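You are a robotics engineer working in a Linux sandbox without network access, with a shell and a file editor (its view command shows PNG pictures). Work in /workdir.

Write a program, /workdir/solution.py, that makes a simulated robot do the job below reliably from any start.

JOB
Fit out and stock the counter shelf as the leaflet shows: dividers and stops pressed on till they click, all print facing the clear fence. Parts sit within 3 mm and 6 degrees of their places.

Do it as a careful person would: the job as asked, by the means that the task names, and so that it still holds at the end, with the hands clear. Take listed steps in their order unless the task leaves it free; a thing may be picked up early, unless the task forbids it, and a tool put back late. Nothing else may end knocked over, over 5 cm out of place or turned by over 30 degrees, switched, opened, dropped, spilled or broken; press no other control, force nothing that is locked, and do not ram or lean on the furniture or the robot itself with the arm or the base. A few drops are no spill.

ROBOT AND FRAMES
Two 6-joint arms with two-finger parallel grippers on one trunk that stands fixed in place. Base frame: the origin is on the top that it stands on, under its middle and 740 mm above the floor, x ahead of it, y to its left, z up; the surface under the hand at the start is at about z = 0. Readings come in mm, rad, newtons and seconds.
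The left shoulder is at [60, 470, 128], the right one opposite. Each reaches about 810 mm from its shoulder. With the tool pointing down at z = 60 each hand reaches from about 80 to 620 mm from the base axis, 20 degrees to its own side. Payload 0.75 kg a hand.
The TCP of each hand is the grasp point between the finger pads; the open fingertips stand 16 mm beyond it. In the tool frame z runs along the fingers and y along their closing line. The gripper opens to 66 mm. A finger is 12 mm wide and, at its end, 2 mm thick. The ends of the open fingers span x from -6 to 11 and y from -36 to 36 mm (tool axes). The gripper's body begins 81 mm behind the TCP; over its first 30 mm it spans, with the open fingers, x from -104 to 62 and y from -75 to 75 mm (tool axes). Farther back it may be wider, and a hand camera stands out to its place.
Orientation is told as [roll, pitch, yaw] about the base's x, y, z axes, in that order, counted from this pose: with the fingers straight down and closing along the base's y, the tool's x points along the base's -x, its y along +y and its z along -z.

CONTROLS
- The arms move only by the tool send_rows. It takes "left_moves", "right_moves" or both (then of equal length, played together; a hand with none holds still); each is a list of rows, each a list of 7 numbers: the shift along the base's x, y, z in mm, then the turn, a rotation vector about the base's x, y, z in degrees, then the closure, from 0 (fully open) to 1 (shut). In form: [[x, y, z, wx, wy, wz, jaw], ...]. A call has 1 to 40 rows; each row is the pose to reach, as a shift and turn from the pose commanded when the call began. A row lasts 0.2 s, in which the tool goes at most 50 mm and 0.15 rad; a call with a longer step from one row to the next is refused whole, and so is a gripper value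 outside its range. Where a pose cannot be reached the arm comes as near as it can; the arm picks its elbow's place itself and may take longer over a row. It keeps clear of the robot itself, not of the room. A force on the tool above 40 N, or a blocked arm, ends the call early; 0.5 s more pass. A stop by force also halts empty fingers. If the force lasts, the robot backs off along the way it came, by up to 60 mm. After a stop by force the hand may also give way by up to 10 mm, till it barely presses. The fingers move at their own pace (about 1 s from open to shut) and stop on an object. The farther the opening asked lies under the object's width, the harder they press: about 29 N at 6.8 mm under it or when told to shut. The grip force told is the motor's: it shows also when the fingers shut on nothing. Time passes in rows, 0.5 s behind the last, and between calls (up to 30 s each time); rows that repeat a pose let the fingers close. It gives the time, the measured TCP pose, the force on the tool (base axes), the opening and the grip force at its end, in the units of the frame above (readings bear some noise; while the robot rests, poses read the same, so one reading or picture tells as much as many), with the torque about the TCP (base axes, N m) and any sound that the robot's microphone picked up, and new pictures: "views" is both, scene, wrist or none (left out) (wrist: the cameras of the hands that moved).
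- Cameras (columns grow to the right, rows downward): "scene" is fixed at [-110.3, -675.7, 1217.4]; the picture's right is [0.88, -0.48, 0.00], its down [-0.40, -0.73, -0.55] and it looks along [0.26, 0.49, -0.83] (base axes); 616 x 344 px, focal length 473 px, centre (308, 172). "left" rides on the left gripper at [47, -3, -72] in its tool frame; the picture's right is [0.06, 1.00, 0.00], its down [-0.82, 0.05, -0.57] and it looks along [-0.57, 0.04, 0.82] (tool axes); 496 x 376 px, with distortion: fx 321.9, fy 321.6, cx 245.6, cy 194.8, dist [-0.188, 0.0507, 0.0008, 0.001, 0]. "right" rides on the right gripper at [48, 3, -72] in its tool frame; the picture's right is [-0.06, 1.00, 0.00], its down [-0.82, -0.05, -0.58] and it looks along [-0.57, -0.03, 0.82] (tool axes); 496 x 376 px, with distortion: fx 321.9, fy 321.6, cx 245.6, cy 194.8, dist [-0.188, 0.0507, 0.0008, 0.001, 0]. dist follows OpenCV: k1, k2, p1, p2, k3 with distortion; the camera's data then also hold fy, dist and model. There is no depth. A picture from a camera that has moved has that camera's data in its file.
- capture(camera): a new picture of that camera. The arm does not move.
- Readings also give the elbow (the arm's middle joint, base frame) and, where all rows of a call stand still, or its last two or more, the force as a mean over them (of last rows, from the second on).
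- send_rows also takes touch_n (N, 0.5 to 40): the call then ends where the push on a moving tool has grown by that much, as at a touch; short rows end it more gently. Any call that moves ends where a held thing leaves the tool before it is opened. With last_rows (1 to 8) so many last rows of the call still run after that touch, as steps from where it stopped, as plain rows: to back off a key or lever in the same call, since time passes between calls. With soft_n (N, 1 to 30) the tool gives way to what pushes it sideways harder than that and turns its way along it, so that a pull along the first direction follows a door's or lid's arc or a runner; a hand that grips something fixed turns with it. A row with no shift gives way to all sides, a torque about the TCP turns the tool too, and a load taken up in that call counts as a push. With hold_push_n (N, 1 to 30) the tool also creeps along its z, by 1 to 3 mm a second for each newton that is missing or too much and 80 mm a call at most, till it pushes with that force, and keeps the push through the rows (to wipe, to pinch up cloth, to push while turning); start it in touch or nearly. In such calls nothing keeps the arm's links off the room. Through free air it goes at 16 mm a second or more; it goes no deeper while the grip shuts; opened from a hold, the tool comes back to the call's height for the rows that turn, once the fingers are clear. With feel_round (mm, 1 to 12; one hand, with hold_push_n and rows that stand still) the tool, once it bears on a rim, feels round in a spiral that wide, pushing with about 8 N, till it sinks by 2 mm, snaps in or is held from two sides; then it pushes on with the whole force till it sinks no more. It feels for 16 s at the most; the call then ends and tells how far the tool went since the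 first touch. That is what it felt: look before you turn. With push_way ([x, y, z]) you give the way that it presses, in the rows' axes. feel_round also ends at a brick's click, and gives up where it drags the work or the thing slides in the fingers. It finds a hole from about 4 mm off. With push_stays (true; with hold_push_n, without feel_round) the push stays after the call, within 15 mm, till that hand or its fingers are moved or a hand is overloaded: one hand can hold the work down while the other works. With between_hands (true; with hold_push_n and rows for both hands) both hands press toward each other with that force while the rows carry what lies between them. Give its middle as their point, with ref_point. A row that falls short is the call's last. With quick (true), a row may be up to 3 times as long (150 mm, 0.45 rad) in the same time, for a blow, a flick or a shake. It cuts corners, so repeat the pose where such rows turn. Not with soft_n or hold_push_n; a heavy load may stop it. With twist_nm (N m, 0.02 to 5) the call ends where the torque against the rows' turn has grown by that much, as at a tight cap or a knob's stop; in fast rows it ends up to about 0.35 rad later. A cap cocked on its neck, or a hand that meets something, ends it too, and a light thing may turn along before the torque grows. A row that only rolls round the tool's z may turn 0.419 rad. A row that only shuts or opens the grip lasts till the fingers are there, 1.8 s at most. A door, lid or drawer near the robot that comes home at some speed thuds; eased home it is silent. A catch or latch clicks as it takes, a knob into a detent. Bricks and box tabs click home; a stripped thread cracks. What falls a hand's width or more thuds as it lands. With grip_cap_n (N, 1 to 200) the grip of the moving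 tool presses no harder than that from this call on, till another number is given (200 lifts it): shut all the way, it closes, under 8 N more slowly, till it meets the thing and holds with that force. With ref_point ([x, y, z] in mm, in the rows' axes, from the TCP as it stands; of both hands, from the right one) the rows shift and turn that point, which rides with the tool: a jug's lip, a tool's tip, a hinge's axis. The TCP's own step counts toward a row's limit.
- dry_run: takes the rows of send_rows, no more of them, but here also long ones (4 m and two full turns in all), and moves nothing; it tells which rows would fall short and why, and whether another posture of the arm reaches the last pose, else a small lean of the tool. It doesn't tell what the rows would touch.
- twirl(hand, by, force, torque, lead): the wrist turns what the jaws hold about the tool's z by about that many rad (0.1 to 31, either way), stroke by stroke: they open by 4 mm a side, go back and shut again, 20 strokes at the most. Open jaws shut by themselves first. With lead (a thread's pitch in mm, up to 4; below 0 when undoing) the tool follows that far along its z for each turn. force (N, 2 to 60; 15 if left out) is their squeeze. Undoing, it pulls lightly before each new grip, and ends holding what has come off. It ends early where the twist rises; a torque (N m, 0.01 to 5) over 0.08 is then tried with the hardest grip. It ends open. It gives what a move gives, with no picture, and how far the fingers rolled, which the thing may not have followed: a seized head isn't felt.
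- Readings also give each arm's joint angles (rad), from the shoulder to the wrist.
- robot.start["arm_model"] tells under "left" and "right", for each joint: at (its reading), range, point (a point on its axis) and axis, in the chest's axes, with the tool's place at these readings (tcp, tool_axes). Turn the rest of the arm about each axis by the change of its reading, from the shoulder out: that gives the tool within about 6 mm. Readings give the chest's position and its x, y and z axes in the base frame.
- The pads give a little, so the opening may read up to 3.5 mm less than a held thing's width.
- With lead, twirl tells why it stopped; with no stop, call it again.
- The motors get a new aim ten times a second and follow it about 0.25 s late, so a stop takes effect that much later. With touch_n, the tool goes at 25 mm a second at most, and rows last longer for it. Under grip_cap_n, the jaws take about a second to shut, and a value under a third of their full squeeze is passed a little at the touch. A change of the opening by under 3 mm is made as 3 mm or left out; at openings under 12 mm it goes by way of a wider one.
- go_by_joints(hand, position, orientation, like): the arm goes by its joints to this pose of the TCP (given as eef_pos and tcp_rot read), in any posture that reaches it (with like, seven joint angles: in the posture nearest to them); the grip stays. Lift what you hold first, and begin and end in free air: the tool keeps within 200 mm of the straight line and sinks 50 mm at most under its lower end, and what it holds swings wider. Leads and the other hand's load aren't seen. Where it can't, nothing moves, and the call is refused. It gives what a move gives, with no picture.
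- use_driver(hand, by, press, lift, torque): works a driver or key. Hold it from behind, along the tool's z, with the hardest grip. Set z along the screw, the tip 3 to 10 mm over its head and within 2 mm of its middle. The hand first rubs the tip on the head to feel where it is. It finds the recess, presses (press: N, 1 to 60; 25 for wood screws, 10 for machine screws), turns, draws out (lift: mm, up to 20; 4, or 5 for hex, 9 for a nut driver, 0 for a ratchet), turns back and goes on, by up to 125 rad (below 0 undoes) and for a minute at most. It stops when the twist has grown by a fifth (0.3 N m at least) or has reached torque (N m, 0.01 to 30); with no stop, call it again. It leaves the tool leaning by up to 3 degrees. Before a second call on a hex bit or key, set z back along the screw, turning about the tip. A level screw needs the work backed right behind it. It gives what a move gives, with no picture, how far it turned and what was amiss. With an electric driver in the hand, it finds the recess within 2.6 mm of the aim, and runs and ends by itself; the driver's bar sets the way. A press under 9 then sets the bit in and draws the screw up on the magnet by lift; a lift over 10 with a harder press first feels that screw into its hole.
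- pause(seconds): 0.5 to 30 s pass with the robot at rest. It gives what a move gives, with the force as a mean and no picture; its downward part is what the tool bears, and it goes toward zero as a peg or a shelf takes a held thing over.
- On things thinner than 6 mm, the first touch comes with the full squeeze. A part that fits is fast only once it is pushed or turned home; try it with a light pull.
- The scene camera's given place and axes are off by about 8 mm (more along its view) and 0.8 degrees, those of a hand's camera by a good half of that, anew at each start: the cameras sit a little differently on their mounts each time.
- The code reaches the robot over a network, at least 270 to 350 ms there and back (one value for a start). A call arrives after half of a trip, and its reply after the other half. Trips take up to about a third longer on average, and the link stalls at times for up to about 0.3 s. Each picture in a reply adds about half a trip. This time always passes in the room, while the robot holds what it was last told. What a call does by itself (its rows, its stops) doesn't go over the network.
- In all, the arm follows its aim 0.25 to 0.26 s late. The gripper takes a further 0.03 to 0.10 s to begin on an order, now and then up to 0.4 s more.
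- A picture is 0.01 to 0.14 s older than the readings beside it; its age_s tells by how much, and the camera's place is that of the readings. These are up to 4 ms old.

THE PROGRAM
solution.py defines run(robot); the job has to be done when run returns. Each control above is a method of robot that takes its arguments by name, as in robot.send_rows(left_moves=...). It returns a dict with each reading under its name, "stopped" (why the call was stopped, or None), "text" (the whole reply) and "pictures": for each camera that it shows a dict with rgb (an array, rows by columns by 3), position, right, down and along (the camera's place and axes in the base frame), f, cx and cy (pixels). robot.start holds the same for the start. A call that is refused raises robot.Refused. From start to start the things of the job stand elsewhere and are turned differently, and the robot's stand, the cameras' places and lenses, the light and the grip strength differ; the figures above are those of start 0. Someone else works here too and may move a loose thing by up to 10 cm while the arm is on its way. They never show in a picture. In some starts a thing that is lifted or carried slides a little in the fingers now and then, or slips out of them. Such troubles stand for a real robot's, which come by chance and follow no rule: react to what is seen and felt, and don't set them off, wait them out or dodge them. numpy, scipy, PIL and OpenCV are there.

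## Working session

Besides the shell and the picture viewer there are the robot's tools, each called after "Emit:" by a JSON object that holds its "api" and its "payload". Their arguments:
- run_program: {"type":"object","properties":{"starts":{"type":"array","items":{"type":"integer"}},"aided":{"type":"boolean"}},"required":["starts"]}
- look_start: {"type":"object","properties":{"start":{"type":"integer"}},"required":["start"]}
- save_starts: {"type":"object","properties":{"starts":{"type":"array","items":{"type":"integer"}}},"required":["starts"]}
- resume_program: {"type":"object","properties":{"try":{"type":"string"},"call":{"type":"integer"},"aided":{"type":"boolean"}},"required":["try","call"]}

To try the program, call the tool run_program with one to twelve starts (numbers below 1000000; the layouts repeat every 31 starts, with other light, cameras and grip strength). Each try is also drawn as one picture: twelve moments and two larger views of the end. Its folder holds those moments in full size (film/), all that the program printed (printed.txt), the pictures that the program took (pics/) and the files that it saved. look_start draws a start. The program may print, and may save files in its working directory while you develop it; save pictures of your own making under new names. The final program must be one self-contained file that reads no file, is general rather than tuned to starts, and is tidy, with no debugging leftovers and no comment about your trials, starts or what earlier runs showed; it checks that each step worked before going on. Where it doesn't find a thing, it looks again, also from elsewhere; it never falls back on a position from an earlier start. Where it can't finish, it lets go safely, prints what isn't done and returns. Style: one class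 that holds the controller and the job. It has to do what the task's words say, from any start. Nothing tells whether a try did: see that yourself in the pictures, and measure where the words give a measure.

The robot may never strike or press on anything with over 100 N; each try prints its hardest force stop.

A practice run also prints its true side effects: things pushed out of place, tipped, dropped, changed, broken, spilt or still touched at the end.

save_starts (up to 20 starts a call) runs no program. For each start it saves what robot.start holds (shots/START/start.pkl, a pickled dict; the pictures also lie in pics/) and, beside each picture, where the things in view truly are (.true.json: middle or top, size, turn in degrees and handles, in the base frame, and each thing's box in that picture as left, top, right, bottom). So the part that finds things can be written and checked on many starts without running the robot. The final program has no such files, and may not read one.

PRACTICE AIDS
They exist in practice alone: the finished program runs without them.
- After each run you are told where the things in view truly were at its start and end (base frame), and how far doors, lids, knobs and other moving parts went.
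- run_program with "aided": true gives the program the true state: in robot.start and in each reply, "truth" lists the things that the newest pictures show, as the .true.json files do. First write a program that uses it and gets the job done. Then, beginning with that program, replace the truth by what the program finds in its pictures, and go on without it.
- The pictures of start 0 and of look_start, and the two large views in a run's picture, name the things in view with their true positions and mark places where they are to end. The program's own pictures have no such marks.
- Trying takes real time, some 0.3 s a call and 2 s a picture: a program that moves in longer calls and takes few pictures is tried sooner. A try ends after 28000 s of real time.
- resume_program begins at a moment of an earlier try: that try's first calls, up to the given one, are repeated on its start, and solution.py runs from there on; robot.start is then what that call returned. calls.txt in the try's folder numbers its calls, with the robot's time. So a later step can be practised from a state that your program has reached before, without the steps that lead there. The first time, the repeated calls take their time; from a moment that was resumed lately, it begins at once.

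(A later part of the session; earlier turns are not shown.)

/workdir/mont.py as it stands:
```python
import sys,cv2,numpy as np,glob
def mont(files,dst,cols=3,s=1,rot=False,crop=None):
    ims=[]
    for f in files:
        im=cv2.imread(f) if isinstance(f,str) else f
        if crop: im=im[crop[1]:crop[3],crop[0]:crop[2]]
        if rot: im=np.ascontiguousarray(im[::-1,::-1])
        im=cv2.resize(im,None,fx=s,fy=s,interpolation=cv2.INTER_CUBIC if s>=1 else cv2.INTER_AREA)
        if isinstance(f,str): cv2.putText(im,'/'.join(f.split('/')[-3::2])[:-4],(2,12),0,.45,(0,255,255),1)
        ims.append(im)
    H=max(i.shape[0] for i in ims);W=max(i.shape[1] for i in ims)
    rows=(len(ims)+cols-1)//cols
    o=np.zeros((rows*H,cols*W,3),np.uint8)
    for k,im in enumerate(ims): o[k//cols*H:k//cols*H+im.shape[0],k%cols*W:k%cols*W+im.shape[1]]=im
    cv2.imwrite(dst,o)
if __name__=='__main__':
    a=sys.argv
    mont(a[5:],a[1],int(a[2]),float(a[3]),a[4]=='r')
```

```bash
        fit = best_fit([view], finger_edges(hand.opening), T, T, (6, 6, 8, .006, .006, .006), 12, WIDE)
        if fit.score > .7:
            hand.camera = inverse(fit.pose) @ T @ hand.camera
            hand.arm = corrected_arm(hand, hand.errors)
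        return fit.score > .7

    def look_from(self, hand, poses):
        """A view from the first of these tool poses that the hand gets to, or None."""
        for T in poses:
            if self.travel(hand, T):
                return self.capture(hand)
        return None

    def look_at(self, target, worth):
        """A view of the target by an empty hand, from where a picture would have the greatest worth; or None."""
        options = []
        for hand in self.hands:
            if hand.held is None:
                busy = self.solids_of_arm(self.other(hand)) if self.other(hand).held else []
                solids, gripper = np.array(self.solids() + busy), gripper_solids(FULL_OPENING)
                for azimuth, (elevation, distance) in OUTLOOKS:
                    q = natural_joints(hand.arm, looking_pose(hand, target, distance, azimuth, elevation))
                    room = None if q is None else arm_room(hand.arm, gripper, q, solids)
                    if room and room.gap > 35 and room.height > self.floor() - 10:
                        view = Record(**{**vars(hand.sight), 'pose': room.pose @ hand.camera, 'others': busy})
                        options.append((worth(view), hand, q))
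        for value, hand, q in sorted(options, key=lambda option: -option[0])[:8]:
            if self.other(hand).held is None:
                self.park(self.other(hand))
            if value > 0 and self.travel(hand, q):
                self.set_opening(hand, FULL_OPENING)
                return self.capture(hand)
        return None

    def refit(self, view, thing, spread, tries=8):
        """Corrects the thing's pose by the view. False if the view doesn't show it near there."""
        T, shape = self.pose_of(thing), self.shape_of(thing)
        held = thing.base is view.hand
        frame = self.pose_of(view.hand) @ shift(*TIP) if held else shift(*apply(T, SHAPES[thing.kind].middle))
        fit = best_fit([view], shape, T, frame, spread, tries, WIDE, self.solids(thing))
        seen = fit.score > LEAST_SCORE and fit.count > 15
        if seen:
            self.put(thing, fit.pose, thing.base)
        return seen

    def sweep(self, hand, stations):
        """Views of the table from stations given as radius and azimuth about the shoulder, and the hand's roll."""
        views, side = [], SIDE[hand.name]
        for radius, azimuth, roll in stations:
            place = apply(on_table(*hand.model.points[1][:2], -side * azimuth), (radius, 0, 305))
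            views.append(self.look_from(hand, [tool_pose(place, -side * (azimuth + roll))]))
        self.park(hand)
        return [view for view in views if view]

    # ------------------------------------------------------------ taking stock

    def survey(self):
        """Calibrates the hands and looks over the table."""
        for hand in self.hands:
            self.park(hand)
        for hand in self.hands:
            for yaw in (0, -60, 60):
                if self.travel(hand, tool_pose((300, SIDE[hand.name] * 400, 320), yaw * SIDE[hand.name])):
                    if self.find_fingers(hand):
                        break
            views = self.sweep(hand, SURVEY)
            hand.table = table_tint(views)
            self.views += views
        if not self.calibrate():
            for hand in self.hands:
                self.views += self.sweep(hand, SECOND_SURVEY)
            require(self.calibrate(), 'the shelf was not found')
        self.fixtures = self.body + find_leaflets(self.views)
        self.find_lost(self.views, WORK_AREA)

    def calibrate(self):
        """Finds the shelf and, from how the cameras see it, the errors of both arms."""
        shape, trials = SHAPES['shelf'], []
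        for _, place in likely_places('shelf', self.views, WORK_AREA, 1):
            for view, way in itertools.product(best_views(self.views, shape, place, [], 3), EITHER_WAY):
                trials.append((best_fit([view], shape, place @ way, view.pose, ROUGH_VIEW, 10, WIDE).score, place @ way))
        if not trials or max(score for score, _ in trials) < .55:
            return False
        shelf = max(trials, key=lambda trial: trial[0])[1]
        for hand in self.hands:
            middle = shelf[:3, 3] + UP * DECK
            x, y, _ = middle - hand.model.points[1]
            for azimuth, elevation, distance in SHELF_VIEWS:
                azimuth = np.degrees(np.arctan2(y, x)) - SIDE[hand.name] * azimuth
                view = self.look_from(hand, [looking_pose(hand, middle, distance + more, azimuth, elevation - more / 8)
                                             for more in (0, 60, 130, 200)])
                self.views += [view] if view else []
            self.park(hand)
        sightings = {}
        for count, tries, spread in ((3, 12, ROUGH_VIEW), (6, 5, ROUGH_VIEW / 3), (14, 1, ROUGH_VIEW / 6)):
            for hand in self.hands:
                for view in best_views([v for v in self.views if v.hand is hand], shape, shelf, [], count):
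                    if id(view) not in sightings:
                        fit = best_fit([view], shape, shelf, view.pose, spread, tries, WIDE[2 * (tries == 1):])
                        fit = fit_shape([view], shape, fit.pose, fit.pose, FREE, (3, 2))
                        if fit.score > .55 and fit.count > 300:
                            sightings[id(view)] = make_sighting(view, fit)
            if not sightings:
                return False
            errors, shelf, _ = fit_errors(self.hands, list(sightings.values()), shelf)
            for hand, own in zip(self.hands, errors):
                hand.errors, hand.arm = own, corrected_arm(hand, own)
            for view in self.views:
                view.pose = forward(view.hand.arm, view.q)[0] @ view.hand.camera
        self.shelf.pose, self.shelf.lost = shelf, False
        return all(sum(s.hand is hand for s in sightings.values()) >= 3 for hand in self.hands)

    def find_lost(self, views, area):
        """Places the lost things where the views suggest them and a close look bears that out."""
        for kind in SEARCHES:
            alike = [thing for thing in self.things if thing.kind == kind]
            lost = [thing for thing in alike if thing.lost]
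            fits = search(kind, self.shape_of(lost[0]), views, area, 2 * len(alike) + 1, self.solids()) if lost else []
            for fit in fits:
                if lost and fit.score > .25 and clearance(solids_of(kind, fit.pose), self.solids()) > -4:
                    thing = lost[-1]
                    thing.pose, thing.lost, thing.print_known = fit.pose, False, kind not in PRINTED
                    thing.lost = not self.inspect(thing)
                    lost = lost if thing.lost else lost[:-1]

    def inspect(self, thing):
        """Takes a close look at the thing. False if it isn't there."""
        T, shape, blockers = self.pose_of(thing), self.shape_of(thing), self.solids(thing)
        view = self.look_at(apply(T, shape.middle), lambda view: view_worth(view, shape, T, blockers))
        return view is not None and self.refit(view, thing, ON_TABLE)

    def search_again(self, thing, widely):
        """Looks for a lost thing round where it was, or all over the table."""
        for hand in self.hands:
            self.park(hand)
        if widely:
            views = [view for hand in self.hands if hand.held is None for view in self.sweep(hand, SURVEY + SECOND_SURVEY)]
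            return self.find_lost(views, WORK_AREA)
        spot, views = thing.pose[:3, 3] * (1, 1, 0), []
        cells = plan_cells(spot - 130, spot + 131, 20, 26).reshape(-1, 3)
        shown = np.zeros(len(cells))

        def showing(view):
            return in_sight(view, cells) & ~hidden(view.pose[:3, 3], cells, self.solids() + view.others)

        def worth(view):
            apart = min([norm(view.pose[:3, 3] - other.pose[:3, 3]) for other in views] + [200])
            return showing(view) @ .4 ** shown * apart * -view.pose[2, 2] / norm(view.pose[:3, 3] - spot) ** .5

        while len(views) < 3 and (view := self.look_at(spot, worth)):
            views.append(view)
            shown += showing(view)
        reach = 130 + 2 * norm(SHAPES[thing.kind].high[:2])
        return self.find_lost(views, (spot - reach, spot + reach))

    def read_print(self, thing):
        """Looks at the thing's faces till it is sure which one bears the print, and makes that its front."""
        T, blockers, views = self.pose_of(thing), self.solids(thing), []

        def worth(view):
            apart = min([norm(view.pose[:3, 3] - other.pose[:3, 3]) for other in views] + [150])
            way = view.pose[:3, 3] - apply(T, SHAPES[thing.kind].middle)
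            shown = len(face_points(view, thing.kind, T, np.sign(way @ T[:3, 1]), blockers))
            return shown * abs(way @ T[:3, 1]) * apart / norm(way) ** 1.5

        for least in (.4, .4, .3, .1):
            view = self.look_at(apply(T, SHAPES[thing.kind].high * (0, 0, .6)), worth)
            require(view, f'the faces of the {thing.kind} cannot be seen')
            views.append(view)
            self.expect(view, thing)
            T = self.pose_of(thing)
            evidence = print_evidence(views, thing.kind, T, blockers)
            if abs(evidence) > least:
                thing.pose, thing.print_known = thing.pose @ EITHER_WAY[int(evidence < 0)], True
                return
        require(False, f'the print on the {thing.kind} cannot be made out')

    def expect(self, view, thing):
        """Corrects the pose of a thing that stands on the table, or of what it stands in; else that is lost."""
        whole = thing.base or thing
        whole.lost = not self.refit(view, whole, ON_TABLE)
        require(not whole.lost, f'the {whole.kind} is not where it was')
EOF
cat > src/f_job.py <<'EOF'

    # ------------------------------------------------------------ planning

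    def holds(self, thing, poses, grasps, rise=RISE, hands=None, releasing=False):
        """The holds (hand, grasp, pose of the thing) in which a hand can come down at these poses, easiest first."""
        solids = np.array(self.solids(thing))
        return [Record(hand=hand, grasp=grasp, pose=T) for grasp in grasps for hand in hands or self.hands for T in poses
                if reaches(hand.arm, T @ grasp.pose, grasp.width + RELEASE if releasing else grasp.opening, solids, rise)]

    def beginnings(self, thing):
        for hand in self.hands:
            if hand.held is thing:
                return [Record(hand=hand, grasp=hand.grasp, pose=self.pose_of(thing))]
        return self.holds(thing, [self.pose_of(thing)], grasps_at(thing.kind, self.pose_of(thing)))

    def endings(self, thing, seat):
        kind, rise = thing.kind, HOLDS[thing.kind].hover
        goals = [self.shelf.pose @ seat @ way for way in EITHER_WAY[:2 - (kind in PRINTED)]]
        found = [hold for hand in self.hands if hand.held is thing and fit_to_insert(kind, hand.grasp)
                 for hold in self.holds(thing, goals, [hand.grasp], rise, [hand], True)]
        grasps = [grasp for grasp in STANDING_GRASPS[kind] if fit_to_insert(kind, grasp)]
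        return found + self.holds(thing, goals, grasps, rise, None, True)

    def bare_spots(self, thing):
        """Poses on the bare table at which the thing can rest as it does now."""
        cells = plan_cells((60, -420), (560, 330), 0, 6)
        bare = (bare_table(self.views, cells) > .55).astype(np.uint8)
        room = 6 * cv2.distanceTransform(cv2.morphologyEx(bare, cv2.MORPH_CLOSE, np.ones((3, 3))), cv2.DIST_L2, 3)
        spots = cells[::5, ::5][room[::5, ::5] > 12 + .6 * norm(SHAPES[thing.kind].high[:2])]
        upright = stands(self.pose_of(thing)) if thing.base is None else standing_grasp(thing.kind, thing.base.grasp)
        solids, resting = np.array(self.solids(thing)), np.eye(4) if upright else lying(thing.kind)
        for spot in sorted(spots, key=lambda spot: norm(spot[:2] - (280, 0))):
            for degrees in range(0, 360, 30):
                T = on_table(*spot[:2], degrees) @ resting
                if clearance(solids_of(thing.kind, T), solids) > 18:
                    yield T

    def relay(self, thing, firsts, lasts):
        """A first hold and a spot on the table where it can leave the thing for one of the last holds, or None."""
        solids = np.array(self.solids(thing))
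        for T in itertools.islice(self.bare_spots(thing), 700):
            if any(reaches(last.hand.arm, T @ last.grasp.pose, last.grasp.opening, solids, room=8) for last in lasts):
                for first in firsts:
                    if reaches(first.hand.arm, T @ first.grasp.pose, first.grasp.opening, solids, room=6):
                        return first, T
        return None

    def best_way(self, thing, firsts, lasts):
        """The cheapest way from a first hold to a last: direct, from hand to hand, or by a spot on the table."""
        pairs = sorted(itertools.product(firsts, lasts), key=lambda pair: pair[0].grasp.cost + pair[1].grasp.cost)
        way = Record(thing=thing, cost=np.inf, first=None, last=None, meeting=None, spot=None)
        for first, last in pairs:
            if first.hand is last.hand and first.grasp is last.grasp:
                way.cost, way.first, way.last = 2 * first.grasp.cost, first, last
                break
        upright = firsts and standing_grasp(thing.kind, firsts[0].grasp)
        if upright and thing.kind not in PANELS and pairs and DETOUR + sum(h.grasp.cost for h in pairs[0]) < way.cost:
            if found := self.relay(thing, firsts[:8], lasts[:8]):
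                way.cost, (way.first, way.spot) = DETOUR + found[0].grasp.cost + lasts[0].grasp.cost, found
        pairs = [(first, last) for first, last in pairs if first.hand is not last.hand
                 and DETOUR + first.grasp.cost + last.grasp.cost < way.cost]
        for first, last in itertools.islice((pair for pair in pairs[:6000] if can_share(*pair)), 30):
            meeting = find_meeting(first, last, np.array(self.solids(thing)))
            if meeting is not None:
                return Record(thing=thing, cost=DETOUR + first.grasp.cost + last.grasp.cost, first=first, last=last,
                              meeting=meeting, spot=None)
        if way.first is None and firsts and thing.kind not in PANELS:
            grasps = (STANDING_GRASPS if upright else LYING_GRASPS)[thing.kind][:6]
            takers = [Record(hand=self.other(firsts[0].hand), grasp=grasp) for grasp in grasps]
            if found := self.relay(thing, firsts[:8], takers):
                way.cost, (way.first, way.spot) = 10 * DETOUR, found
        return way

    def plan(self, kind, seats):
        """The best way to fill one of the seats, beginning with the one that is hardest to reach."""
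        things = [thing for thing in self.things if thing.kind == kind and not thing.lost and thing.base is not self.shelf]
        things = [hand.held for hand in self.hands if hand.held] or things
        require(things, f'a {kind} was not found')
        if not things[0].print_known:
            self.read_print(things[0])
        lasts = min((self.endings(things[0], seat) for seat in seats), key=len)
        require(lasts, f'no hand reaches the place of the {kind}')
        way = None
        for thing, firsts in sorted(((thing, self.beginnings(thing)) for thing in things), key=lambda t: -len(t[1])):
            if way is None or way.cost > DETOUR:
                way = min([self.best_way(thing, firsts, lasts)] + ([way] if way else []), key=lambda way: way.cost)
        require(way.first, f'there is no way to bring the {kind} to its place')
        way.seat = inverse(self.shelf.pose) @ (way.last or lasts[0]).pose
        return way

    # ------------------------------------------------------------ handling

    def grips(self, hand):
        return max(1.0, hand.grasp.width - 6) < hand.opening < hand.grasp.width + 4

    def close_on(self, hand, thing, grasp):
        """Takes the open fingers to the thing and shuts them on it."""
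        goal = self.pose_of(thing) @ grasp.pose
        require(self.glide(hand, goal, 8), f'the way to the {thing.kind} is blocked')
        self.settle(hand, goal, within=FAIR)
        T, hand.grasp = self.pose_of(thing), grasp
        in_hand = inverse(self.pose_of(hand)) @ T
        self.set_opening(hand, 0)
        self.send(hand, [hand.aim] * 2)
        if not self.grips(hand):
            self.set_opening(hand, grasp.opening)
            require(False, f'the fingers missed the {thing.kind}')
        hand.held, thing.base, thing.pose = thing, hand, pinched(in_hand, grasp)

    def let_go(self, hand, way):
        """Opens the fingers a little and draws them back by this shift."""
        hand.held = None
        self.set_opening(hand, hand.grasp.width + RELEASE)
        self.glide(hand, shift(*way) @ self.pose_of(hand))

    def pick_up(self, hand, thing, grasp):
        self.park(self.other(hand))
        require(self.travel(hand, shift(z=RISE) @ self.pose_of(thing) @ grasp.pose), f'no path to the {thing.kind}')
        self.set_opening(hand, grasp.opening)
        self.expect(self.capture(hand), thing)
        above = shift(z=.7 * RISE) @ self.pose_of(thing) @ grasp.pose
        require(self.glide(hand, above), f'the {thing.kind} is out of reach')
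        self.settle(hand, above, within=FAIR)
        self.expect(self.capture(hand), thing)
        self.close_on(hand, thing, grasp)
        require(self.glide(hand, shift(z=RISE) @ self.pose_of(hand), 8) and self.grips(hand),
                f'the {thing.kind} was not lifted')

    def look_at_load(self, hand):
        """A view by the hand, by which it corrects the pose of what it holds."""
        thing, view = hand.held, self.capture(hand)
        require(self.grips(hand), f'the {thing.kind} has left the fingers')
        self.refit(view, thing, IN_HAND) or self.refit(view, thing, 3 * IN_HAND, 30)
        hand.grasp = held_grasp(hand.grasp, thing.pose)
        return view

    def hand_over(self, giver, grasp, meeting):
        thing, taker = giver.held, self.other(giver)
        self.park(taker)
        require(self.travel(giver, meeting @ inverse(thing.pose)), 'no path to where the hands meet')
        self.look_at_load(giver)
        self.set_opening(taker, grasp.opening)
        for move, back in ((self.travel, 1.5 * RISE), (self.glide, .8 * RISE)):
            require(move(taker, self.pose_of(thing) @ grasp.pose @ shift(z=-back)), f'no path to the held {thing.kind}')
            require(self.refit(self.capture(taker), thing, IN_OTHER_HAND, 14), f'the held {thing.kind} is not seen')
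        self.close_on(taker, thing, grasp)
        self.let_go(giver, -RISE * self.pose_of(giver)[:3, 2])
        self.park(giver)

    def set_down(self, hand, spot):
        thing = hand.held
        self.park(self.other(hand))
        require(self.travel(hand, shift(z=RISE) @ spot @ inverse(thing.pose)), f'no path to set the {thing.kind} down')
        self.look_at_load(hand)
        for height in (6, -2):
            self.glide(hand, shift(z=height) @ spot @ inverse(thing.pose), 8)
        self.put(thing, shift(*(self.pose_of(thing) - spot)[:2, 3]) @ spot, None)
        self.let_go(hand, UP * RISE)

    # ------------------------------------------------------------ fitting

    def over(self, hand, seat, height):
        """The tool's pose that holds its load this high over the seat."""
        return self.shelf.pose @ shift(z=height) @ seat @ inverse(hand.held.pose)

    def height_over(self, thing, seat):
        return (inverse(self.shelf.pose @ seat) @ self.pose_of(thing))[2, 3]

    def call_witness(self, hand, seat):
        """Takes the other hand to where it sees the load and its seat from the side."""
        thing, foot = hand.held, (self.shelf.pose @ seat)[:3, 3]
        T, shape, shelf = self.pose_of(thing), SHAPES[thing.kind], self.shape_of(self.shelf)
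        own = unit((self.pose_of(hand) @ hand.camera)[:3, 3] - foot)
        round_load, round_shelf = self.solids(thing), self.solids(self.shelf)

        def worth(view):
            aside = norm(np.cross(own, unit(view.pose[:3, 3] - foot)))
            return aside * view_worth(view, shape, T, round_load) * view_worth(view, shelf, self.shelf.pose, round_shelf) ** .5

        return self.look_at(foot + UP * 15, worth)

    def measure(self, hand, witness):
        """Corrects the poses of the shelf and of the hand's load by its own view and, if there is one, the witness's."""
        thing, own = hand.held, self.look_at_load(hand)
        self.expect(own, self.shelf)
        if witness is None:
            return
        bodies = [Record(shape=self.shape_of(item), pose=self.pose_of(item), guess=self.pose_of(item), spread=spread,
                         blockers=self.solids(item)) for item, spread in ((thing, NEAR_GUESS), (self.shelf, NEAR_GUESS))]
        fit = best_fit([witness], bodies[1].shape, self.shelf.pose, witness.pose, 1.5 * TRUE_VIEW, 6, WIDE, bodies[1].blockers)
        if fit.score > LEAST_SCORE:
            witness.guess = witness.pose = self.shelf.pose @ inverse(fit.pose) @ witness.pose
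            fit_together(own, witness, bodies, self.pose_of(hand) @ shift(*TIP), FREE)
            for item, body in zip((thing, self.shelf), bodies):
                self.put(item, body.pose, item.base)

    def press(self, hand, seat, force):
        """Pushes the load straight down on its seat with this force."""
        q = solve_joints(hand.arm, self.over(hand, seat, self.height_over(hand.held, seat)), hand.q)
        q = hand.q if q is None else q
        torques = jacobian_at(hand.arm, q, hand.held.pose[:3, 3])[2] * -force / 1000
        self.send(hand, [q + hand.lead + torques / STIFFNESS] * 3)

    def enter(self, hand, seat, witness):
        """Lowers the load into its place. False if it rests on the rim instead."""
        thing, entry = hand.held, HOLDS[hand.held.kind].entry
        self.measure(hand, witness)
        self.glide(hand, self.over(hand, seat, entry + 3), 6)
        self.settle(hand, self.over(hand, seat, entry + 3), thing.pose[:3, 3])
        self.glide(hand, self.over(hand, seat, entry - 5), 3)
        return self.height_over(thing, seat) < entry - 2.5

    def click_home(self, hand, seat):
        clicked = False
        for force in (8, 14, 19, 24, 30):
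            if not clicked:
                self.press(hand, seat, force)
                clicked = 'snap' in str(self.reply.get('heard'))
        self.press(hand, seat, 0)
        return clicked

    def insert(self, hand, seat):
        thing, hold = hand.held, HOLDS[hand.held.kind]
        self.park(self.other(hand))
        require(self.travel(hand, self.over(hand, seat, hold.hover)), f'no path to the place of the {thing.kind}')
        self.measure(hand, None)
        if thing.kind in PACK_SIZES:
            self.glide(hand, self.over(hand, seat, hold.hover - 8))
            self.settle(hand, self.over(hand, seat, hold.hover - 8), thing.pose[:3, 3], FAIR)
        require(self.glide(hand, self.over(hand, seat, hold.entry + 9), 8), f'the place of the {thing.kind} is blocked')
        witness = self.call_witness(hand, seat)
        for _ in range(6):
            if self.enter(hand, seat, witness):
                break
            self.glide(hand, self.over(hand, seat, hold.entry + 6), 6)
            witness = witness and self.capture(witness.hand)
        else:
            require(False, f'the {thing.kind} does not go in')
        if thing.kind in CLICKING:
            require(self.click_home(hand, seat), f'the {thing.kind} did not click')
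        else:
            self.glide(hand, self.over(hand, seat, -3), 4)
            require(self.height_over(thing, seat) < 2.5, f'the {thing.kind} does not go home')
        thing.base, thing.pose = self.shelf, seat
        self.let_go(hand, UP * RISE)

    # ------------------------------------------------------------ the job

    def free_seats(self, kind):
        taken = [thing.pose[0, 3] for thing in self.things if thing.kind == kind and thing.base is self.shelf]
        return [seat for seat in PLACES[kind] if all(abs(seat[0, 3] - x) > 10 for x in taken)]

    def advance(self, kind):
        """Brings one part to its place, or to where the other hand can take it."""
        way = self.plan(kind, self.free_seats(kind))
        hand = way.first.hand
        if hand.held is None:
            self.pick_up(hand, way.thing, way.first.grasp)
        if way.spot is not None:
            return self.set_down(hand, way.spot)
        if way.meeting is not None:
            self.hand_over(hand, way.last.grasp, way.meeting)
        return self.insert(way.last.hand, way.seat)

    def recover(self):
        """After a trouble: notes what has left the fingers, lifts the hands clear and looks for what is lost."""
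        for hand in self.hands:
            if hand.held and not self.grips(hand):
                self.put(hand.held, self.pose_of(hand.held), None)
                hand.held.lost, hand.held = True, None
            if lowest(self.pose_of(hand) @ hand_solids(hand)) < FLOOR:
                self.glide(hand, shift(z=RISE) @ self.pose_of(hand))
        for widely in (False, True):
            for thing in self.things:
                if thing.lost:
                    self.search_again(thing, widely)

    def fill(self, kind):
        """Fills all seats of this kind. False if that fails again and again."""
        troubles = 0
        for _ in range(6 + 4 * len(PLACES[kind])):
            if not self.free_seats(kind) or troubles > 3 + len(PLACES[kind]):
                break
            try:
                self.advance(kind)
            except RuntimeError as trouble:
                print(f'Trouble: {trouble}.')
                troubles += 1
                self.recover()
        return not self.free_seats(kind)

    def work(self):
        self.survey()
        for kind in PLACES:
            if not self.fill(kind):
                break
        for hand in self.hands:
            self.park(hand)


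def run(robot):
    ShelfFitter(robot).work()
EOF
python3 - <<'EOF'
def sub(path, old, new):
    s=open(path).read(); assert old in s, (path, old); open(path,'w').write(s.replace(old,new,1))
P='/workdir/src/d_plan.py'
sub(P,'''RISE = 40.0
''','''RISE = 40.0
RELEASE = 10.0
DETOUR = 8.0
''')
sub(P,'''def reaches(''','''def standing_grasp(kind, grasp):
    return kind not in LYING_GRASPS or abs(grasp.pose[1, 1]) > .7


def fit_to_insert(kind, grasp):
    """A part that has to click is pushed home only by a grasp over its middle."""
    return kind not in CLICKING or (standing_grasp(kind, grasp) and abs(grasp.tips[0]) < 10)


def held_grasp(grasp, in_hand):
    """The grasp as it has turned out, given the part's pose in the hand."""
    return Record(**{**vars(grasp), 'pose': inverse(in_hand), 'tips': apply(inverse(in_hand), TIP), 'cost': 0.0})


def reaches(''')
sub(P,'''def find_meeting(giver, taker, solids):
    """A pose in the air at which a part can pass from one hold (hand and grasp) to the other, or None."""
    holds = (giver, taker)
    own, other = [hold.grasp.pose @ gripper_solids(hold.grasp.opening) for hold in holds]
    apart = [taker.grasp.pose @ shift(z=-back) @ gripper_solids(taker.grasp.opening) for back in (0, RISE)]
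    if clearance(apart, own) < 5 or clearance(own[:len(GRIPPER_BODY)], other) < 15:
        return None
''','''def can_share(giver, taker):
    """Whether both grippers find room on the part."""
    if clearance(giver.grasp.pose @ GRIPPER_BODY, taker.grasp.pose @ GRIPPER_BODY) < 20:
        return False
    coming = [taker.grasp.pose @ shift(z=-back) @ gripper_solids(taker.grasp.opening) for back in (0, RISE)]
    return clearance(coming, giver.grasp.pose @ gripper_solids(giver.grasp.width + RELEASE)) > 5


def find_meeting(giver, taker, solids):
    """A pose in the air at which a part can pass from one hold (hand and grasp) to the other, or None."""
    holds = (giver, taker)
''')
sub(P,'''FREE = ''','''IN_OTHER_HAND = np.array([5, 5, 5, .05, .05, .05])
ON_TABLE = np.array([7, 7, 2, .01, .01, .08])
NEAR_GUESS = np.array([3, 3, 3, .03, .03, .03])
LEAST_SCORE = .45
FINE = np.array([.5, .5, 1.5, .012, .012, .006])
FAIR = np.array([1.5, 1.5, 1.5, .03, .03, .025])
FREE = ''')
sub('/workdir/src/a_geom.py',"OTHER = {'left': 'right', 'right': 'left'}\n","")
EOF
cat > dev/main.py <<'EOF'
import traceback, os, functools
def fmt(a):
    if isinstance(a,Record):
        if hasattr(a,'arm'): return a.name
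        if hasattr(a,'kind'): return a.kind
        if hasattr(a,'rgb'): return f'view{getattr(a,"n","")}'
        if hasattr(a,'tips'): return f'g(x{a.tips[0]:.0f} c{a.cost:.1f})'
        if hasattr(a,'first'): return f'way({a.cost:.1f} '+' > '.join(h.hand.name+fmt(h.grasp) for h in (a.first,a.last) if h)+(' meet'+fmt(a.meeting) if a.meeting is not None else '')+(' spot'+fmt(a.spot) if a.spot is not None else '')+')'
        return '?'
    if isinstance(a,np.ndarray): return str(a[:3,3].round().astype(int)) if a.shape==(4,4) else ''
    if callable(a) or isinstance(a,(list,tuple)): return ''
    return str(a)
def instrument(j,rec,stop_at=None):
    depth=[0]; t0=time.time()
    def wrap(name,before=True):
        f=getattr(j,name)
        def g(*a,**k):
            if before: say('  '*depth[0]+f'{name}('+' '.join(map(fmt,a))+f') #{len(rec.calls)-1+rec.base} t{j.reply["t"]:.0f} r{time.time()-t0:.0f}')
            depth[0]+=1
            try: r=f(*a,**k)
            except RuntimeError as e:
                if not hasattr(e,'told'): e.told=1; say('  '*depth[0]+'TROUBLE',e)
                raise
            finally: depth[0]-=1
            if not before or (r is not None): say('  '*depth[0]+f'{name}('+('' if before else ' '.join(map(fmt,a)))+') -> '+fmt(r))
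            return r
        setattr(j,name,g)
    for n in ('survey','pick_up','hand_over','set_down','insert','recover','search_again','read_print'): wrap(n)
    for n in ('plan','enter','click_home'): wrap(n,False)
    cap=j.capture
    def capture(hand):
        v=cap(hand); v.n=rec.npic; v.truth=true_things(rec.calls[-1][2]); return v
    j.capture=capture
    last=[None]; bf=best_fit
    def best_fit_(*a,**k): last[0]=bf(*a,**k); return last[0]
    globals()['best_fit']=best_fit_
    rf=j.refit
    def refit(view,thing,spread,tries=8):
        T=j.pose_of(thing); shape=j.shape_of(thing); bl=j.solids(thing); r=rf(view,thing,spread,tries); f=last[0]; d=difference(f.pose@shift(*shape.middle),T@shift(*shape.middle))
        say('  '*depth[0]+f'refit {thing.kind} v{view.n}{view.hand.name[0]} {f.score:.2f}/{f.count}',d[:3],np.degrees(d[3:]),'' if r else 'FAILED')
        im=view.__dict__.setdefault('im',view.rgb[...,::-1].copy())
        for p in project(view,apply(f.pose,shape.points[visible_samples(view,shape,f.pose,bl)]))[0]: cv2.circle(im,tuple(np.round(p).astype(int).tolist()),0,(0,255,255) if r else (0,0,255),-1)
        cv2.imwrite(f'v{view.n}.jpg',im,[1,92]); return r
    j.refit=refit
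    snd=j.send
    def send(hand,aims,**o):
        r=snd(hand,aims,**o); x=j.reply
        if not r or x.get('heard'): say('  '*depth[0]+'send',hand.name,r,x['stopped'],x.get('heard'),hand.force,'OOR' if 'out of reach' in x['text'] else '',f'#{len(rec.calls)-1+rec.base}')
        return r
    j.send=send
    ms=j.measure
    def measure(hand,w):
        ms(hand,w); th=hand.held; rel=inverse(j.shelf.pose)@j.pose_of(th); s=''
        T=true_things(rec.calls[-1][2]); S=[t for t in T if t['name']=='counter shelf']
        if S:
            c=apply(j.pose_of(th),SHAPES[th.kind].middle); P=[t for t in T if KIND.get(t['name'])==th.kind]
            if P:
                t=min(P,key=lambda t:norm(c-t['centre'])); s=f' true {apply(inverse(true_pose(S[0])),t["centre"])} yaw {(t["yaw"]-S[0]["yaw"]):.1f}'
        say('  '*depth[0]+'measure',fmt(w),apply(rel,SHAPES[th.kind].middle),np.degrees(turn_vector(rel)),s)
    j.measure=measure
    for n in ('glide','press','settle'):
        def mk(n):
            f=getattr(j,n)
            def g(hand,*a,**k):
                n0=len(rec.calls); r=f(hand,*a,**k)
                if hand.held and VERBOSE:
                    rel=inverse(j.shelf.pose)@j.pose_of(hand.held); seat=min(PLACES[hand.held.kind],key=lambda s:abs(s[0,3]-rel[0,3])); d=rel[:3,3]-seat[:3,3]
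                    if norm(d)<32: say('  '*depth[0]+n,a[1] if n=='press' else len(rec.calls)-n0,d,f'yaw {(heading(rel)-heading(seat)+90)%180-90:.2f} F',hand.force)
                return r
            setattr(j,n,g)
        mk(n)
    adv=j.advance
    def advance(kind):
        n=len(rec.calls)-1+rec.base; say(f'== {kind} #{n}'); dump(j,f'state{n}.pkl',rec); return adv(kind)
    j.advance=advance
VERBOSE=True
def dump(j,name,rec):
    if not os.path.exists('views.pkl'):
        for v in j.views: v.slopes=v.tints=None
        pickle.dump([{**vars(v),'hand':v.hand.name} for v in j.views],open('views.pkl','wb'))
    pickle.dump(({k:v for k,v in vars(j).items() if k not in('robot','reply','views') and not callable(v)},rec.npic),open(name,'wb'))
def restore(d,n,robot):
    j=ShelfFitter.__new__(ShelfFitter); st,npic=pickle.load(open(f'{d}/state{n}.pkl','rb')); vars(j).update(st); j.robot=robot
    j.views=[Record(**{**v,'hand':j.hands[v['hand']=='right']}) for v in pickle.load(open(f'{d}/views.pkl','rb'))]
    if robot is not None: robot.base=n; robot.npic=npic; j.read(robot.start)
    return j
def run(robot):
    rec=Rec(robot); rec.base=0
    try:
        if RESUME: j=restore('/workdir/runs/'+RESUME[0],RESUME[1],rec); j.survey=lambda:None
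        else: j=ShelfFitter(rec)
        instrument(j,rec)
        if ONLY:
            j.survey()
            for k in ONLY: j.fill(k)
        else: j.work()
        say('END',{k:len(j.free_seats(k)) for k in PLACES if j.free_seats(k)},len(rec.calls),rec.npic,j.reply['t'])
    except Exception: say(traceback.format_exc()); raise
    finally: rec.save()
EOF
cat > mk.sh <<'EOF'
#!/bin/bash
# mk.sh [RESUME tuple] [ONLY tuple]
cd /workdir; echo "RESUME=${1:-None}; ONLY=${2:-None}" > dev/opt.py; python3 build.py dev/log.py dev/opt.py dev/main.py $3
EOF
chmod +x mk.sh; ./mk.sh; python3 -c "
import time;t=time.time();exec(open('solution.py').read());print(time.time()-t)"
```

```text
1832 lines
1.1983883380889893
```

Emit:
{"api": "run_program", "payload": {"starts": [4], "aided": true}}

```text
start 4: the program ran to its end; ended at 1185 s after 708 calls; force stops 0; side effects: ln stop1 is still touched; picture: runs/025_start4/film.png
truly, at the start (base frame, mm): counter shelf middle [260.0, 0.0, 19.0], turned -90.0 degrees; front fence middle [414.0, -216.0, 25.0], turned -90.0 degrees; header board middle [462.0, -216.0, 76.0], turned -90.0 degrees; dish bar pack middle [346.0, -312.0, 34.0], turned 113.0 degrees; freshener pack middle [116.0, -179.0, 45.0], turned 161.0 degrees; rose soap pack middle [304.0, -202.0, 38.0], turned -175.0 degrees; lane divider middle [161.0, 215.0, 28.0], turned -88.0 degrees; lane divider middle [244.0, 253.0, 28.0], turned -92.0 degrees; lane divider middle [242.0, 304.0, 28.0], turned -96.0 degrees; lane divider middle [247.0, 383.0, 28.0], turned -81.0 degrees; back stop middle [470.0, 159.0, 6.0], turned 87.0 degrees; back stop middle [97.0, 264.0, 6.0], turned 84.0 degrees; back stop middle [385.0, 183.0, 6.0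], turned -145.0 degrees; panel holder middle [438.0, -216.0, 13.0], turned -90.0 degrees; counter shelf leaflet middle [612.0, 118.0, 133.0], turned -91.0 degrees; figure three tile middle [345.0, 493.0, 35.0], turned -90.0 degrees
truly, at the end (base frame, mm): counter shelf middle [260.0, 0.0, 19.0], turned -90.0 degrees; front fence middle [414.0, -216.0, 25.0], turned -90.0 degrees; header board middle [462.0, -216.0, 76.0], turned -90.0 degrees; dish bar pack middle [346.0, -312.0, 34.0], turned 113.0 degrees; freshener pack middle [116.0, -179.0, 45.0], turned 161.0 degrees; rose soap pack middle [304.0, -202.0, 38.0], turned -175.0 degrees; lane divider middle [161.0, 215.0, 28.0], turned -88.0 degrees; lane divider middle [244.0, 253.0, 28.0], turned -92.0 degrees; lane divider middle [242.0, 304.0, 28.0], turned -96.0 degrees; lane divider middle [247.0, 383.0, 28.0], turned -81.0 degrees; back stop middle [261.0, -89.0, 39.0], turned -90.0 degrees; back stop middle [332.0, -516.0, 323.0], turned 0.0 degrees; back stop middle [261.0, 79.0, 39.0], turned -90.0 degrees; figure one tile middle [345.0, 541.0, 35.0], turned -90.0 degrees; figure three tile middle [345.0, 493.0, 35.0], turned -90.0 degrees; figure four tile middle [275.0, 517.0, 35.0], turned -90.0 degrees
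Trouble: the stop does not go in.
Trouble: the stop does not go in.
Trouble: the stop did not click.
Trouble: the stop does not go in.
Trouble: the stop did not click.
Trouble: the stop does not go in.
Trouble: the stop does not go in.
```

```bash
cd /workdir && head -150 runs/025_start4/say.txt | cut -c1-170
```

```text
survey() #0 t0 r0
  refit holder v39r 0.80/649 [-0.1  0.2 -3.2] [-0.4  0.4 -0. ] 
  refit divider v40l 0.76/242 [-0.4  0.2 -1.4] [ 0.3 -0.2 -0.2] 
  refit divider v41l 0.75/243 [-0.6  0.7 -2. ] [-0.  -0.2  0.1] 
  refit divider v42l 0.84/272 [-0.4 -0.6 -0.4] [ 0.2 -0.1  0.3] 
  refit divider v43l 0.71/249 [-2.4 -0.5 -0.3] [ 0.5 -0.  -0.2] 
  refit stop v44l 0.80/157 [-1.6  0.2 -0.6] [ 0.4 -0.2 -0.3] 
  refit stop v45l 0.81/153 [ 0.8 -0.3 -2.5] [ 0.2 -0.1 -0.2] 
  refit stop v46l 0.86/168 [-1.8  0.3 -1.2] [ 0.4  0.  -0.5] 
  refit green v47r 0.80/204 [ 0.4  1.8 -0.6] [-0.2 -0.6  0.1] 
  refit blue v48r 0.80/186 [-0.4  1.  -1.3] [0.3 0.1 0.4] 
  refit red v49r 0.89/189 [-1.8  1.2 -2.3] [ 0.5 -0.2  0. ] 
== stop #106
plan(stop ) -> way(8.0 leftg(x0 c0.0) > rightg(x0 c0.0) meet[300  14 128])
pick_up(left stop g(x0 c0.0)) #106 t251 r114
  refit stop v50l 0.83/117 [ 0.5 -0.1  1.2] [ 0.3  0.4 -0.2] 
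  refit stop v51l 0.78/117 [-0.2  0.3 -0.3] [0.5 0.4 0.1] 
hand_over(left g(x0 c0.0) [300  14 128]) #118 t273 r120
  refit stop v52l 0.88/80 [-0.1  1.1  0.7] [ 2.9 -0.1  0.2] 
  refit stop v53r 0.71/89 [-1.3 -1.9 -1.1] [-1.1 -0.2  0.1] 
  refit stop v54r 0.62/96 [0.5 0.4 0. ] [-0.2  0.   0. ] 
insert(right [89  1 18]) #131 t302 r134
  refit stop v55r 0.70/54 [0.  4.3 2.3] [-14.1   0.5  -0.5] 
  refit shelf v55r 0.80/190 [-0.7  2.6  0.8] [-0.3 -0.1  0. ] 
  measure None [89.4  4.3 85. ] [  0.5 -15.6   0.3]  true [94.  4. 83.] yaw 0.0
  glide 1 [ 0.  -1.3 17.1] yaw -0.13 F [ 1.6  3.4 -0.5]
    refit stop v57r 0.73/54 [0.  0.  0.8] [-0.4  0.3 -0.1] 
    refit shelf v57r 0.76/227 [-0.4 -0.6  0.1] [-0.2  0.   0.1] 
    measure view56 [89.4  0.7 58.4] [-0.8  0.2 -0.1]  true [93. -1. 53.] yaw 0.0
    glide 1 [ 0.4  0.1 11.1] yaw -0.13 F [ 0.4 -0.8  1.6]
    settle 0 [ 0.4  0.1 11.1] yaw -0.13 F [ 0.4 -0.8  1.6]
    glide 1 [-0.9  0.7  8.5] yaw 0.08 F [-0.8 -2.2 11.1]
  enter(right [89  1 18] view56) -> False
  glide 1 [0.6 0.1 8.8] yaw -0.14 F [-0.7 -0.4  0.8]
    refit stop v59r 0.67/42 [-0.1 -1.1 -1.1] [-0.2  0.1  0.1] 
    refit shelf v59r 0.74/191 [-0.6 -0.2 -0.2] [0.1 0.4 0.2] 
    measure view58 [90.4  1.7 48.5] [-0.1 -0.9 -0.2]  true [94.  1. 43.] yaw 0.0
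    glide 1 [-0.   0.6 11.2] yaw 0.14 F [ 1.6  2.9 -0.4]
    settle 4 [ 0.3  0.5 11.2] yaw 0.18 F [ 2.3  3.4 -0.2]
    glide 1 [-0.5  0.4  9.2] yaw 0.42 F [ 1.  -2.9 10.9]
  enter(right [89  1 18] view58) -> False
  glide 1 [ 2.   0.3 10.1] yaw -0.68 F [ 2.1  0.1 -0.1]
    refit stop v61r 0.66/42 [ 0.1 -0.2 -1.6] [-0.8  0.1 -0.1] 
    refit shelf v61r 0.74/184 [1.  0.2 0.6] [ 0.2  0.3 -0.2] 
    measure view60 [91.3  1.  48.6] [ 0.5 -0.5 -0.8]  true [95.  0. 43.] yaw 0.0
    glide 1 [ 2.2 -0.   9.4] yaw -0.24 F [ 1.3 -4.4  2.8]
    settle 3 [-0.2  0.  10.7] yaw -0.16 F [ 4.5 -1.4 -0.5]
    glide 1 [-1.5  0.4  8.2] yaw 0.41 F [ 0.7 -5.4  7.6]
  enter(right [89  1 18] view60) -> False
  glide 1 [-1.4  0.2 10.7] yaw -0.16 F [ 4.3  0.3 -0.2]
    refit stop v63r 0.62/38 [-0.  -0.8 -1.2] [-1.3  0.2  0. ] 
    refit shelf v63r 0.76/243 [ 0.2 -0.1  0. ] [0.  0.3 0.1] 
    measure view62 [88.6  0.9 49.6] [ 0.8 -0.6 -0.1]  true [91.  0. 44.] yaw 0.0
    glide 1 [-0.9 -1.6 13.2] yaw -0.15 F [3.2 2.7 0.3]
    settle 8 [-0.2  0.3 11.3] yaw 0.14 F [ 2.5 -0.3 -0.4]
    glide 1 [-1.1  0.7  7.2] yaw -0.14 F [ 0.  -4.3 10.2]
  enter(right [89  1 18] view62) -> False
  glide 1 [-0.2  0.3  9.5] yaw -0.21 F [3.8 0.8 0. ]
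    refit stop v65r 0.64/38 [-0.  -0.9 -1.6] [-0.7  0.7  0.1] 
    refit shelf v65r 0.77/243 [ 0.3  0.1 -0.1] [ 0.   0.2 -0. ] 
    measure view64 [89.6  1.2 48.3] [ 0.  -1.2  0.3]  true [92.  0. 43.] yaw 0.0
    glide 1 [-0.5 -0.6 12.2] yaw -0.21 F [ 1.8  2.5 -0.7]
    settle 7 [ 0.1 -0.1 11.6] yaw 0.20 F [ 0.3 -1.7 -0.2]
    glide 1 [-0.7  0.8  7.2] yaw 0.28 F [-2.8 -5.3  8.6]
  enter(right [89  1 18] view64) -> False
  glide 1 [0.8 0.4 9. ] yaw -0.18 F [ 1.9  0.1 -0.3]
    refit stop v67r 0.64/34 [-0.2 -0.3 -1.4] [-1.4  0.8 -0. ] 
    refit shelf v67r 0.78/246 [-0.2 -0.1 -0.1] [0.  0.2 0. ] 
    measure view66 [89.7  1.5 48.1] [-0.4 -2.2 -0.2]  true [92.  0. 43.] yaw -1.0
    glide 1 [-0.9 -0.8 13.1] yaw 0.37 F [1.5 3.  0.2]
    settle 7 [0.3 0.1 9.7] yaw 0.15 F [-1.6 -3.9  0.3]
    glide 1 [-0.9  0.6  7.2] yaw 0.23 F [-1.1 -4.4  7.9]
  enter(right [89  1 18] view66) -> False
  glide 1 [-0.8  0.4  9. ] yaw -0.76 F [ 1.3 -0.8  0.2]
  TROUBLE the stop does not go in
recover() #196 t392 r185
== stop #197
plan(stop ) -> way(0.0 rightg(x0 c0.0) > rightg(x0 c0.0))
insert(right [-79   1  18]) #197 t395 r187
  refit stop v69r 0.64/34 [-0.1 -1.2 -1.9] [-0.1  0.4 -0.2] 
  refit shelf v69r 0.83/310 [ 1.1 -1.2  1.6] [-0.1  0.3 -0.1] 
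  measure None [-78.4  -1.2  69.9] [-0.1 -0.1 -0.2]  true [-77.  -2.  66.] yaw -1.0
  glide 1 [-0.5  0.4 17.4] yaw 0.19 F [1.2 1.5 1. ]
    refit stop v71r 0.66/33 [-0.1  0.1  0.2] [-0.4 -0.1 -0.1] 
    refit shelf v71r 0.77/249 [-0.3  0.3  0.2] [ 0.  -0.   0.1] 
    measure view70 [-77.5   2.3  51.8] [-0.3  3.4 -0.3]  true [-77.   1.  51.] yaw 0.0
    glide 1 [ 1.8  0.2 10.5] yaw -0.05 F [-1.2 -5.2  0.5]
    settle 4 [ 0.2  0.1 11.8] yaw -0.03 F [-1.6 -5.5 -0.1]
    glide 1 [-2.4  1.3  8.1] yaw 0.21 F [-1.  -3.6  4.1]
  enter(right [-79   1  18] view70) -> False
  glide 1 [ 2.3 -0.9  6.9] yaw -0.19 F [ 0.  -0.3  0.4]
    refit stop v73r 0.57/39 [-0.1  0.3  2.3] [ 0.  -0.   0.1] 
    refit shelf v73r 0.76/226 [-0.  -0.4 -0.6] [ 0.1  0.2 -0. ] 
    measure view72 [-76.8   0.3  45.9] [-0.2  0.1 -0.5]  true [-76.  -1.  45.] yaw 0.0
    glide 1 [ 0.6 -1.6 12.3] yaw 0.34 F [-1.9 -5.5  0.6]
    settle 6 [ 0.4  0.2 10.6] yaw -0.04 F [-2.7 -5.5  0.8]
    glide 1 [-0.5  0.5  4.7] yaw -0.02 F [0.7 1.2 1.1]
  enter(right [-79   1  18] view72) -> True
    press 8 [-0.2  0.2  2. ] yaw -0.14 F [1.1 3.4 7.4]
    press 14 [-0.3  0.2  1.7] yaw -0.15 F [ 1.5  5.3 13.3]
    send right True None snap [ 1.7  5.5 16. ]  #224
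    press 19 [-0.4  0.2  0.8] yaw -0.15 F [ 1.7  5.5 16. ]
    press 0 [-0.4  0.4  0.8] yaw -0.14 F [-1.8 -2.2  0.1]
  click_home(right [-79   1  18]) -> True
== stop #227
plan(stop ) -> way(8.0 leftg(x0 c0.0) > rightg(x0 c0.0) meet[300  14 128])
pick_up(left stop g(x0 c0.0)) #227 t445 r214
  refit stop v74l 0.83/117 [ 0.3 -0.6  1.3] [-0.  -0.6  0.2] 
  refit stop v75l 0.88/117 [-0.4 -0.3  1.1] [ 0.1 -0.3 -0.1] 
hand_over(left g(x0 c0.0) [300  14 128]) #238 t467 r222
  refit stop v76l 0.84/83 [-0.1  0.2  1.6] [ 2.8 -0.2  0.2] 
  refit stop v77r 0.75/83 [-0.1 -2.2 -1.4] [-1.   0.4  1.8] 
  refit stop v78r 0.59/131 [ 0.1  0.2 -0. ] [-0.3  0.9 -0. ] 
insert(right [89  1 18]) #253 t500 r240
  refit stop v79r 0.70/54 [0.1 5.1 1.4] [-13.9   0.6  -0.5] 
  refit shelf v79r 0.82/187 [-0.2  1.7 -1.1] [ 0.1  0.3 -0.2] 
  measure None [87.2  1.2 85.8] [  0.4 -15.9   0.6]  true [91.  0. 84.] yaw 1.0
  glide 1 [ 0.1 -1.  18.1] yaw 0.22 F [ 1.7  2.9 -0.3]
    refit stop v81r 0.66/44 [-0.  -0.1  0.9] [0.5 0.3 0. ] 
    refit shelf v81r 0.75/219 [-0.5 -0.7 -0.3] [-0.1  0.1  0.1] 
    measure view80 [89.2  1.1 60.3] [-0.5  0.4  0.3]  true [93.  0. 55.] yaw 0.0
    glide 1 [ 0.3  0.6 10.7] yaw -0.15 F [0.9 0.4 1. ]
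    settle 2 [ 0.5  0.5 10.2] yaw -0.03 F [0.6 0.  2. ]
    glide 1 [-1.6  0.7  8.1] yaw -0.08 F [-0.6 -3.2 12.4]
  enter(right [89  1 18] view80) -> False
  glide 1 [0.7 0.1 9.9] yaw 0.27 F [1.7 3.  0.6]
    refit stop v83r 0.65/43 [-0.  -0.8 -1.3] [-1.6 -0.1 -0.1] 
    refit shelf v83r 0.74/169 [0.4 0.4 0.3] [0.2 0.3 0. ] 
    measure view82 [91.1  0.9 48.8] [ 0.4 -0.9  0.1]  true [94.  0. 43.] yaw 0.0
    glide 1 [ 2.1 -0.  11. ] yaw -0.09 F [ 0.1 -0.7 -0.9]
    settle 1 [ 0.4  0.3 11.5] yaw -0.09 F [ 1.4 -1.4  0.4]
    glide 1 [-1.4  0.8  7.5] yaw 0.06 F [-0.3 -3.5 11. ]
  enter(right [89  1 18] view82) -> False
  glide 1 [-0.7  0.1  8.8] yaw -0.23 F [2.5 0.5 0.4]
    refit stop v85r 0.68/43 [-0.1 -1.3 -1.6] [-1.   0.1  0. ] 
    refit shelf v85r 0.76/216 [ 0.4 -0.3  0. ] [ 0.1  0.3 -0.1] 
    measure view84 [89.3  0.9 47.6] [ 0.6 -1.  -0.2]  true [91.  0. 43.] yaw 0.0
    glide 1 [-0.4 -1.1 12.5] yaw 0.43 F [ 2.1  3.5 -0.4]
    settle 7 [-0.1 -0.1 11.6] yaw -0.10 F [1.  1.9 0.7]
    glide 1 [-0.1  0.7  7.1] yaw -0.11 F [-0.8 -3.9 10.3]
  enter(right [89  1 18] view84) -> False
  glide 1 [1.1 0.4 9.3] yaw -0.10 F [2.3 0.3 0.2]
    refit stop v87r 0.65/43 [-0.1 -0.2 -1.5] [-0.3  0.4  0. ] 
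    refit shelf v87r 0.76/217 [ 0.3 -0.2  0.2] [-0.   0.3  0.1] 
    measure view86 [89.9  1.3 48. ] [-0.4 -1.3 -0. ]  true [92.  0. 43.] yaw 0.0
    glide 1 [-0.2 -0.4 11.4] yaw -0.20 F [ 2.2  2.  -0.2]
    settle 0 [-0.2 -0.4 11.4] yaw -0.20 F [ 2.2  2.  -0.2]
    glide 1 [-1.   0.4  6.8] yaw 0.09 F [ 0.4 -1.4  5.6]
  enter(right [89  1 18] view86) -> False
  glide 1 [ 1.2 -0.   9.8] yaw -0.01 F [ 1.5  1.6 -0.3]
```

```bash
cd /workdir/runs/025_start4 && ls pics | sed -n '1,6p' && python3 ../../mont.py ../../v/m.png 3 1.2 n v52.jpg v53.jpg v54.jpg v55.jpg v57.jpg $(ls pics/*_left.png | tail -n +1 | awk -F/ '{n=substr($2,1,3)+0; if(n==56) print}')
```

```text
000_left.json
000_left.png
000_right.json
000_right.png
000_scene.json
000_scene.png
```

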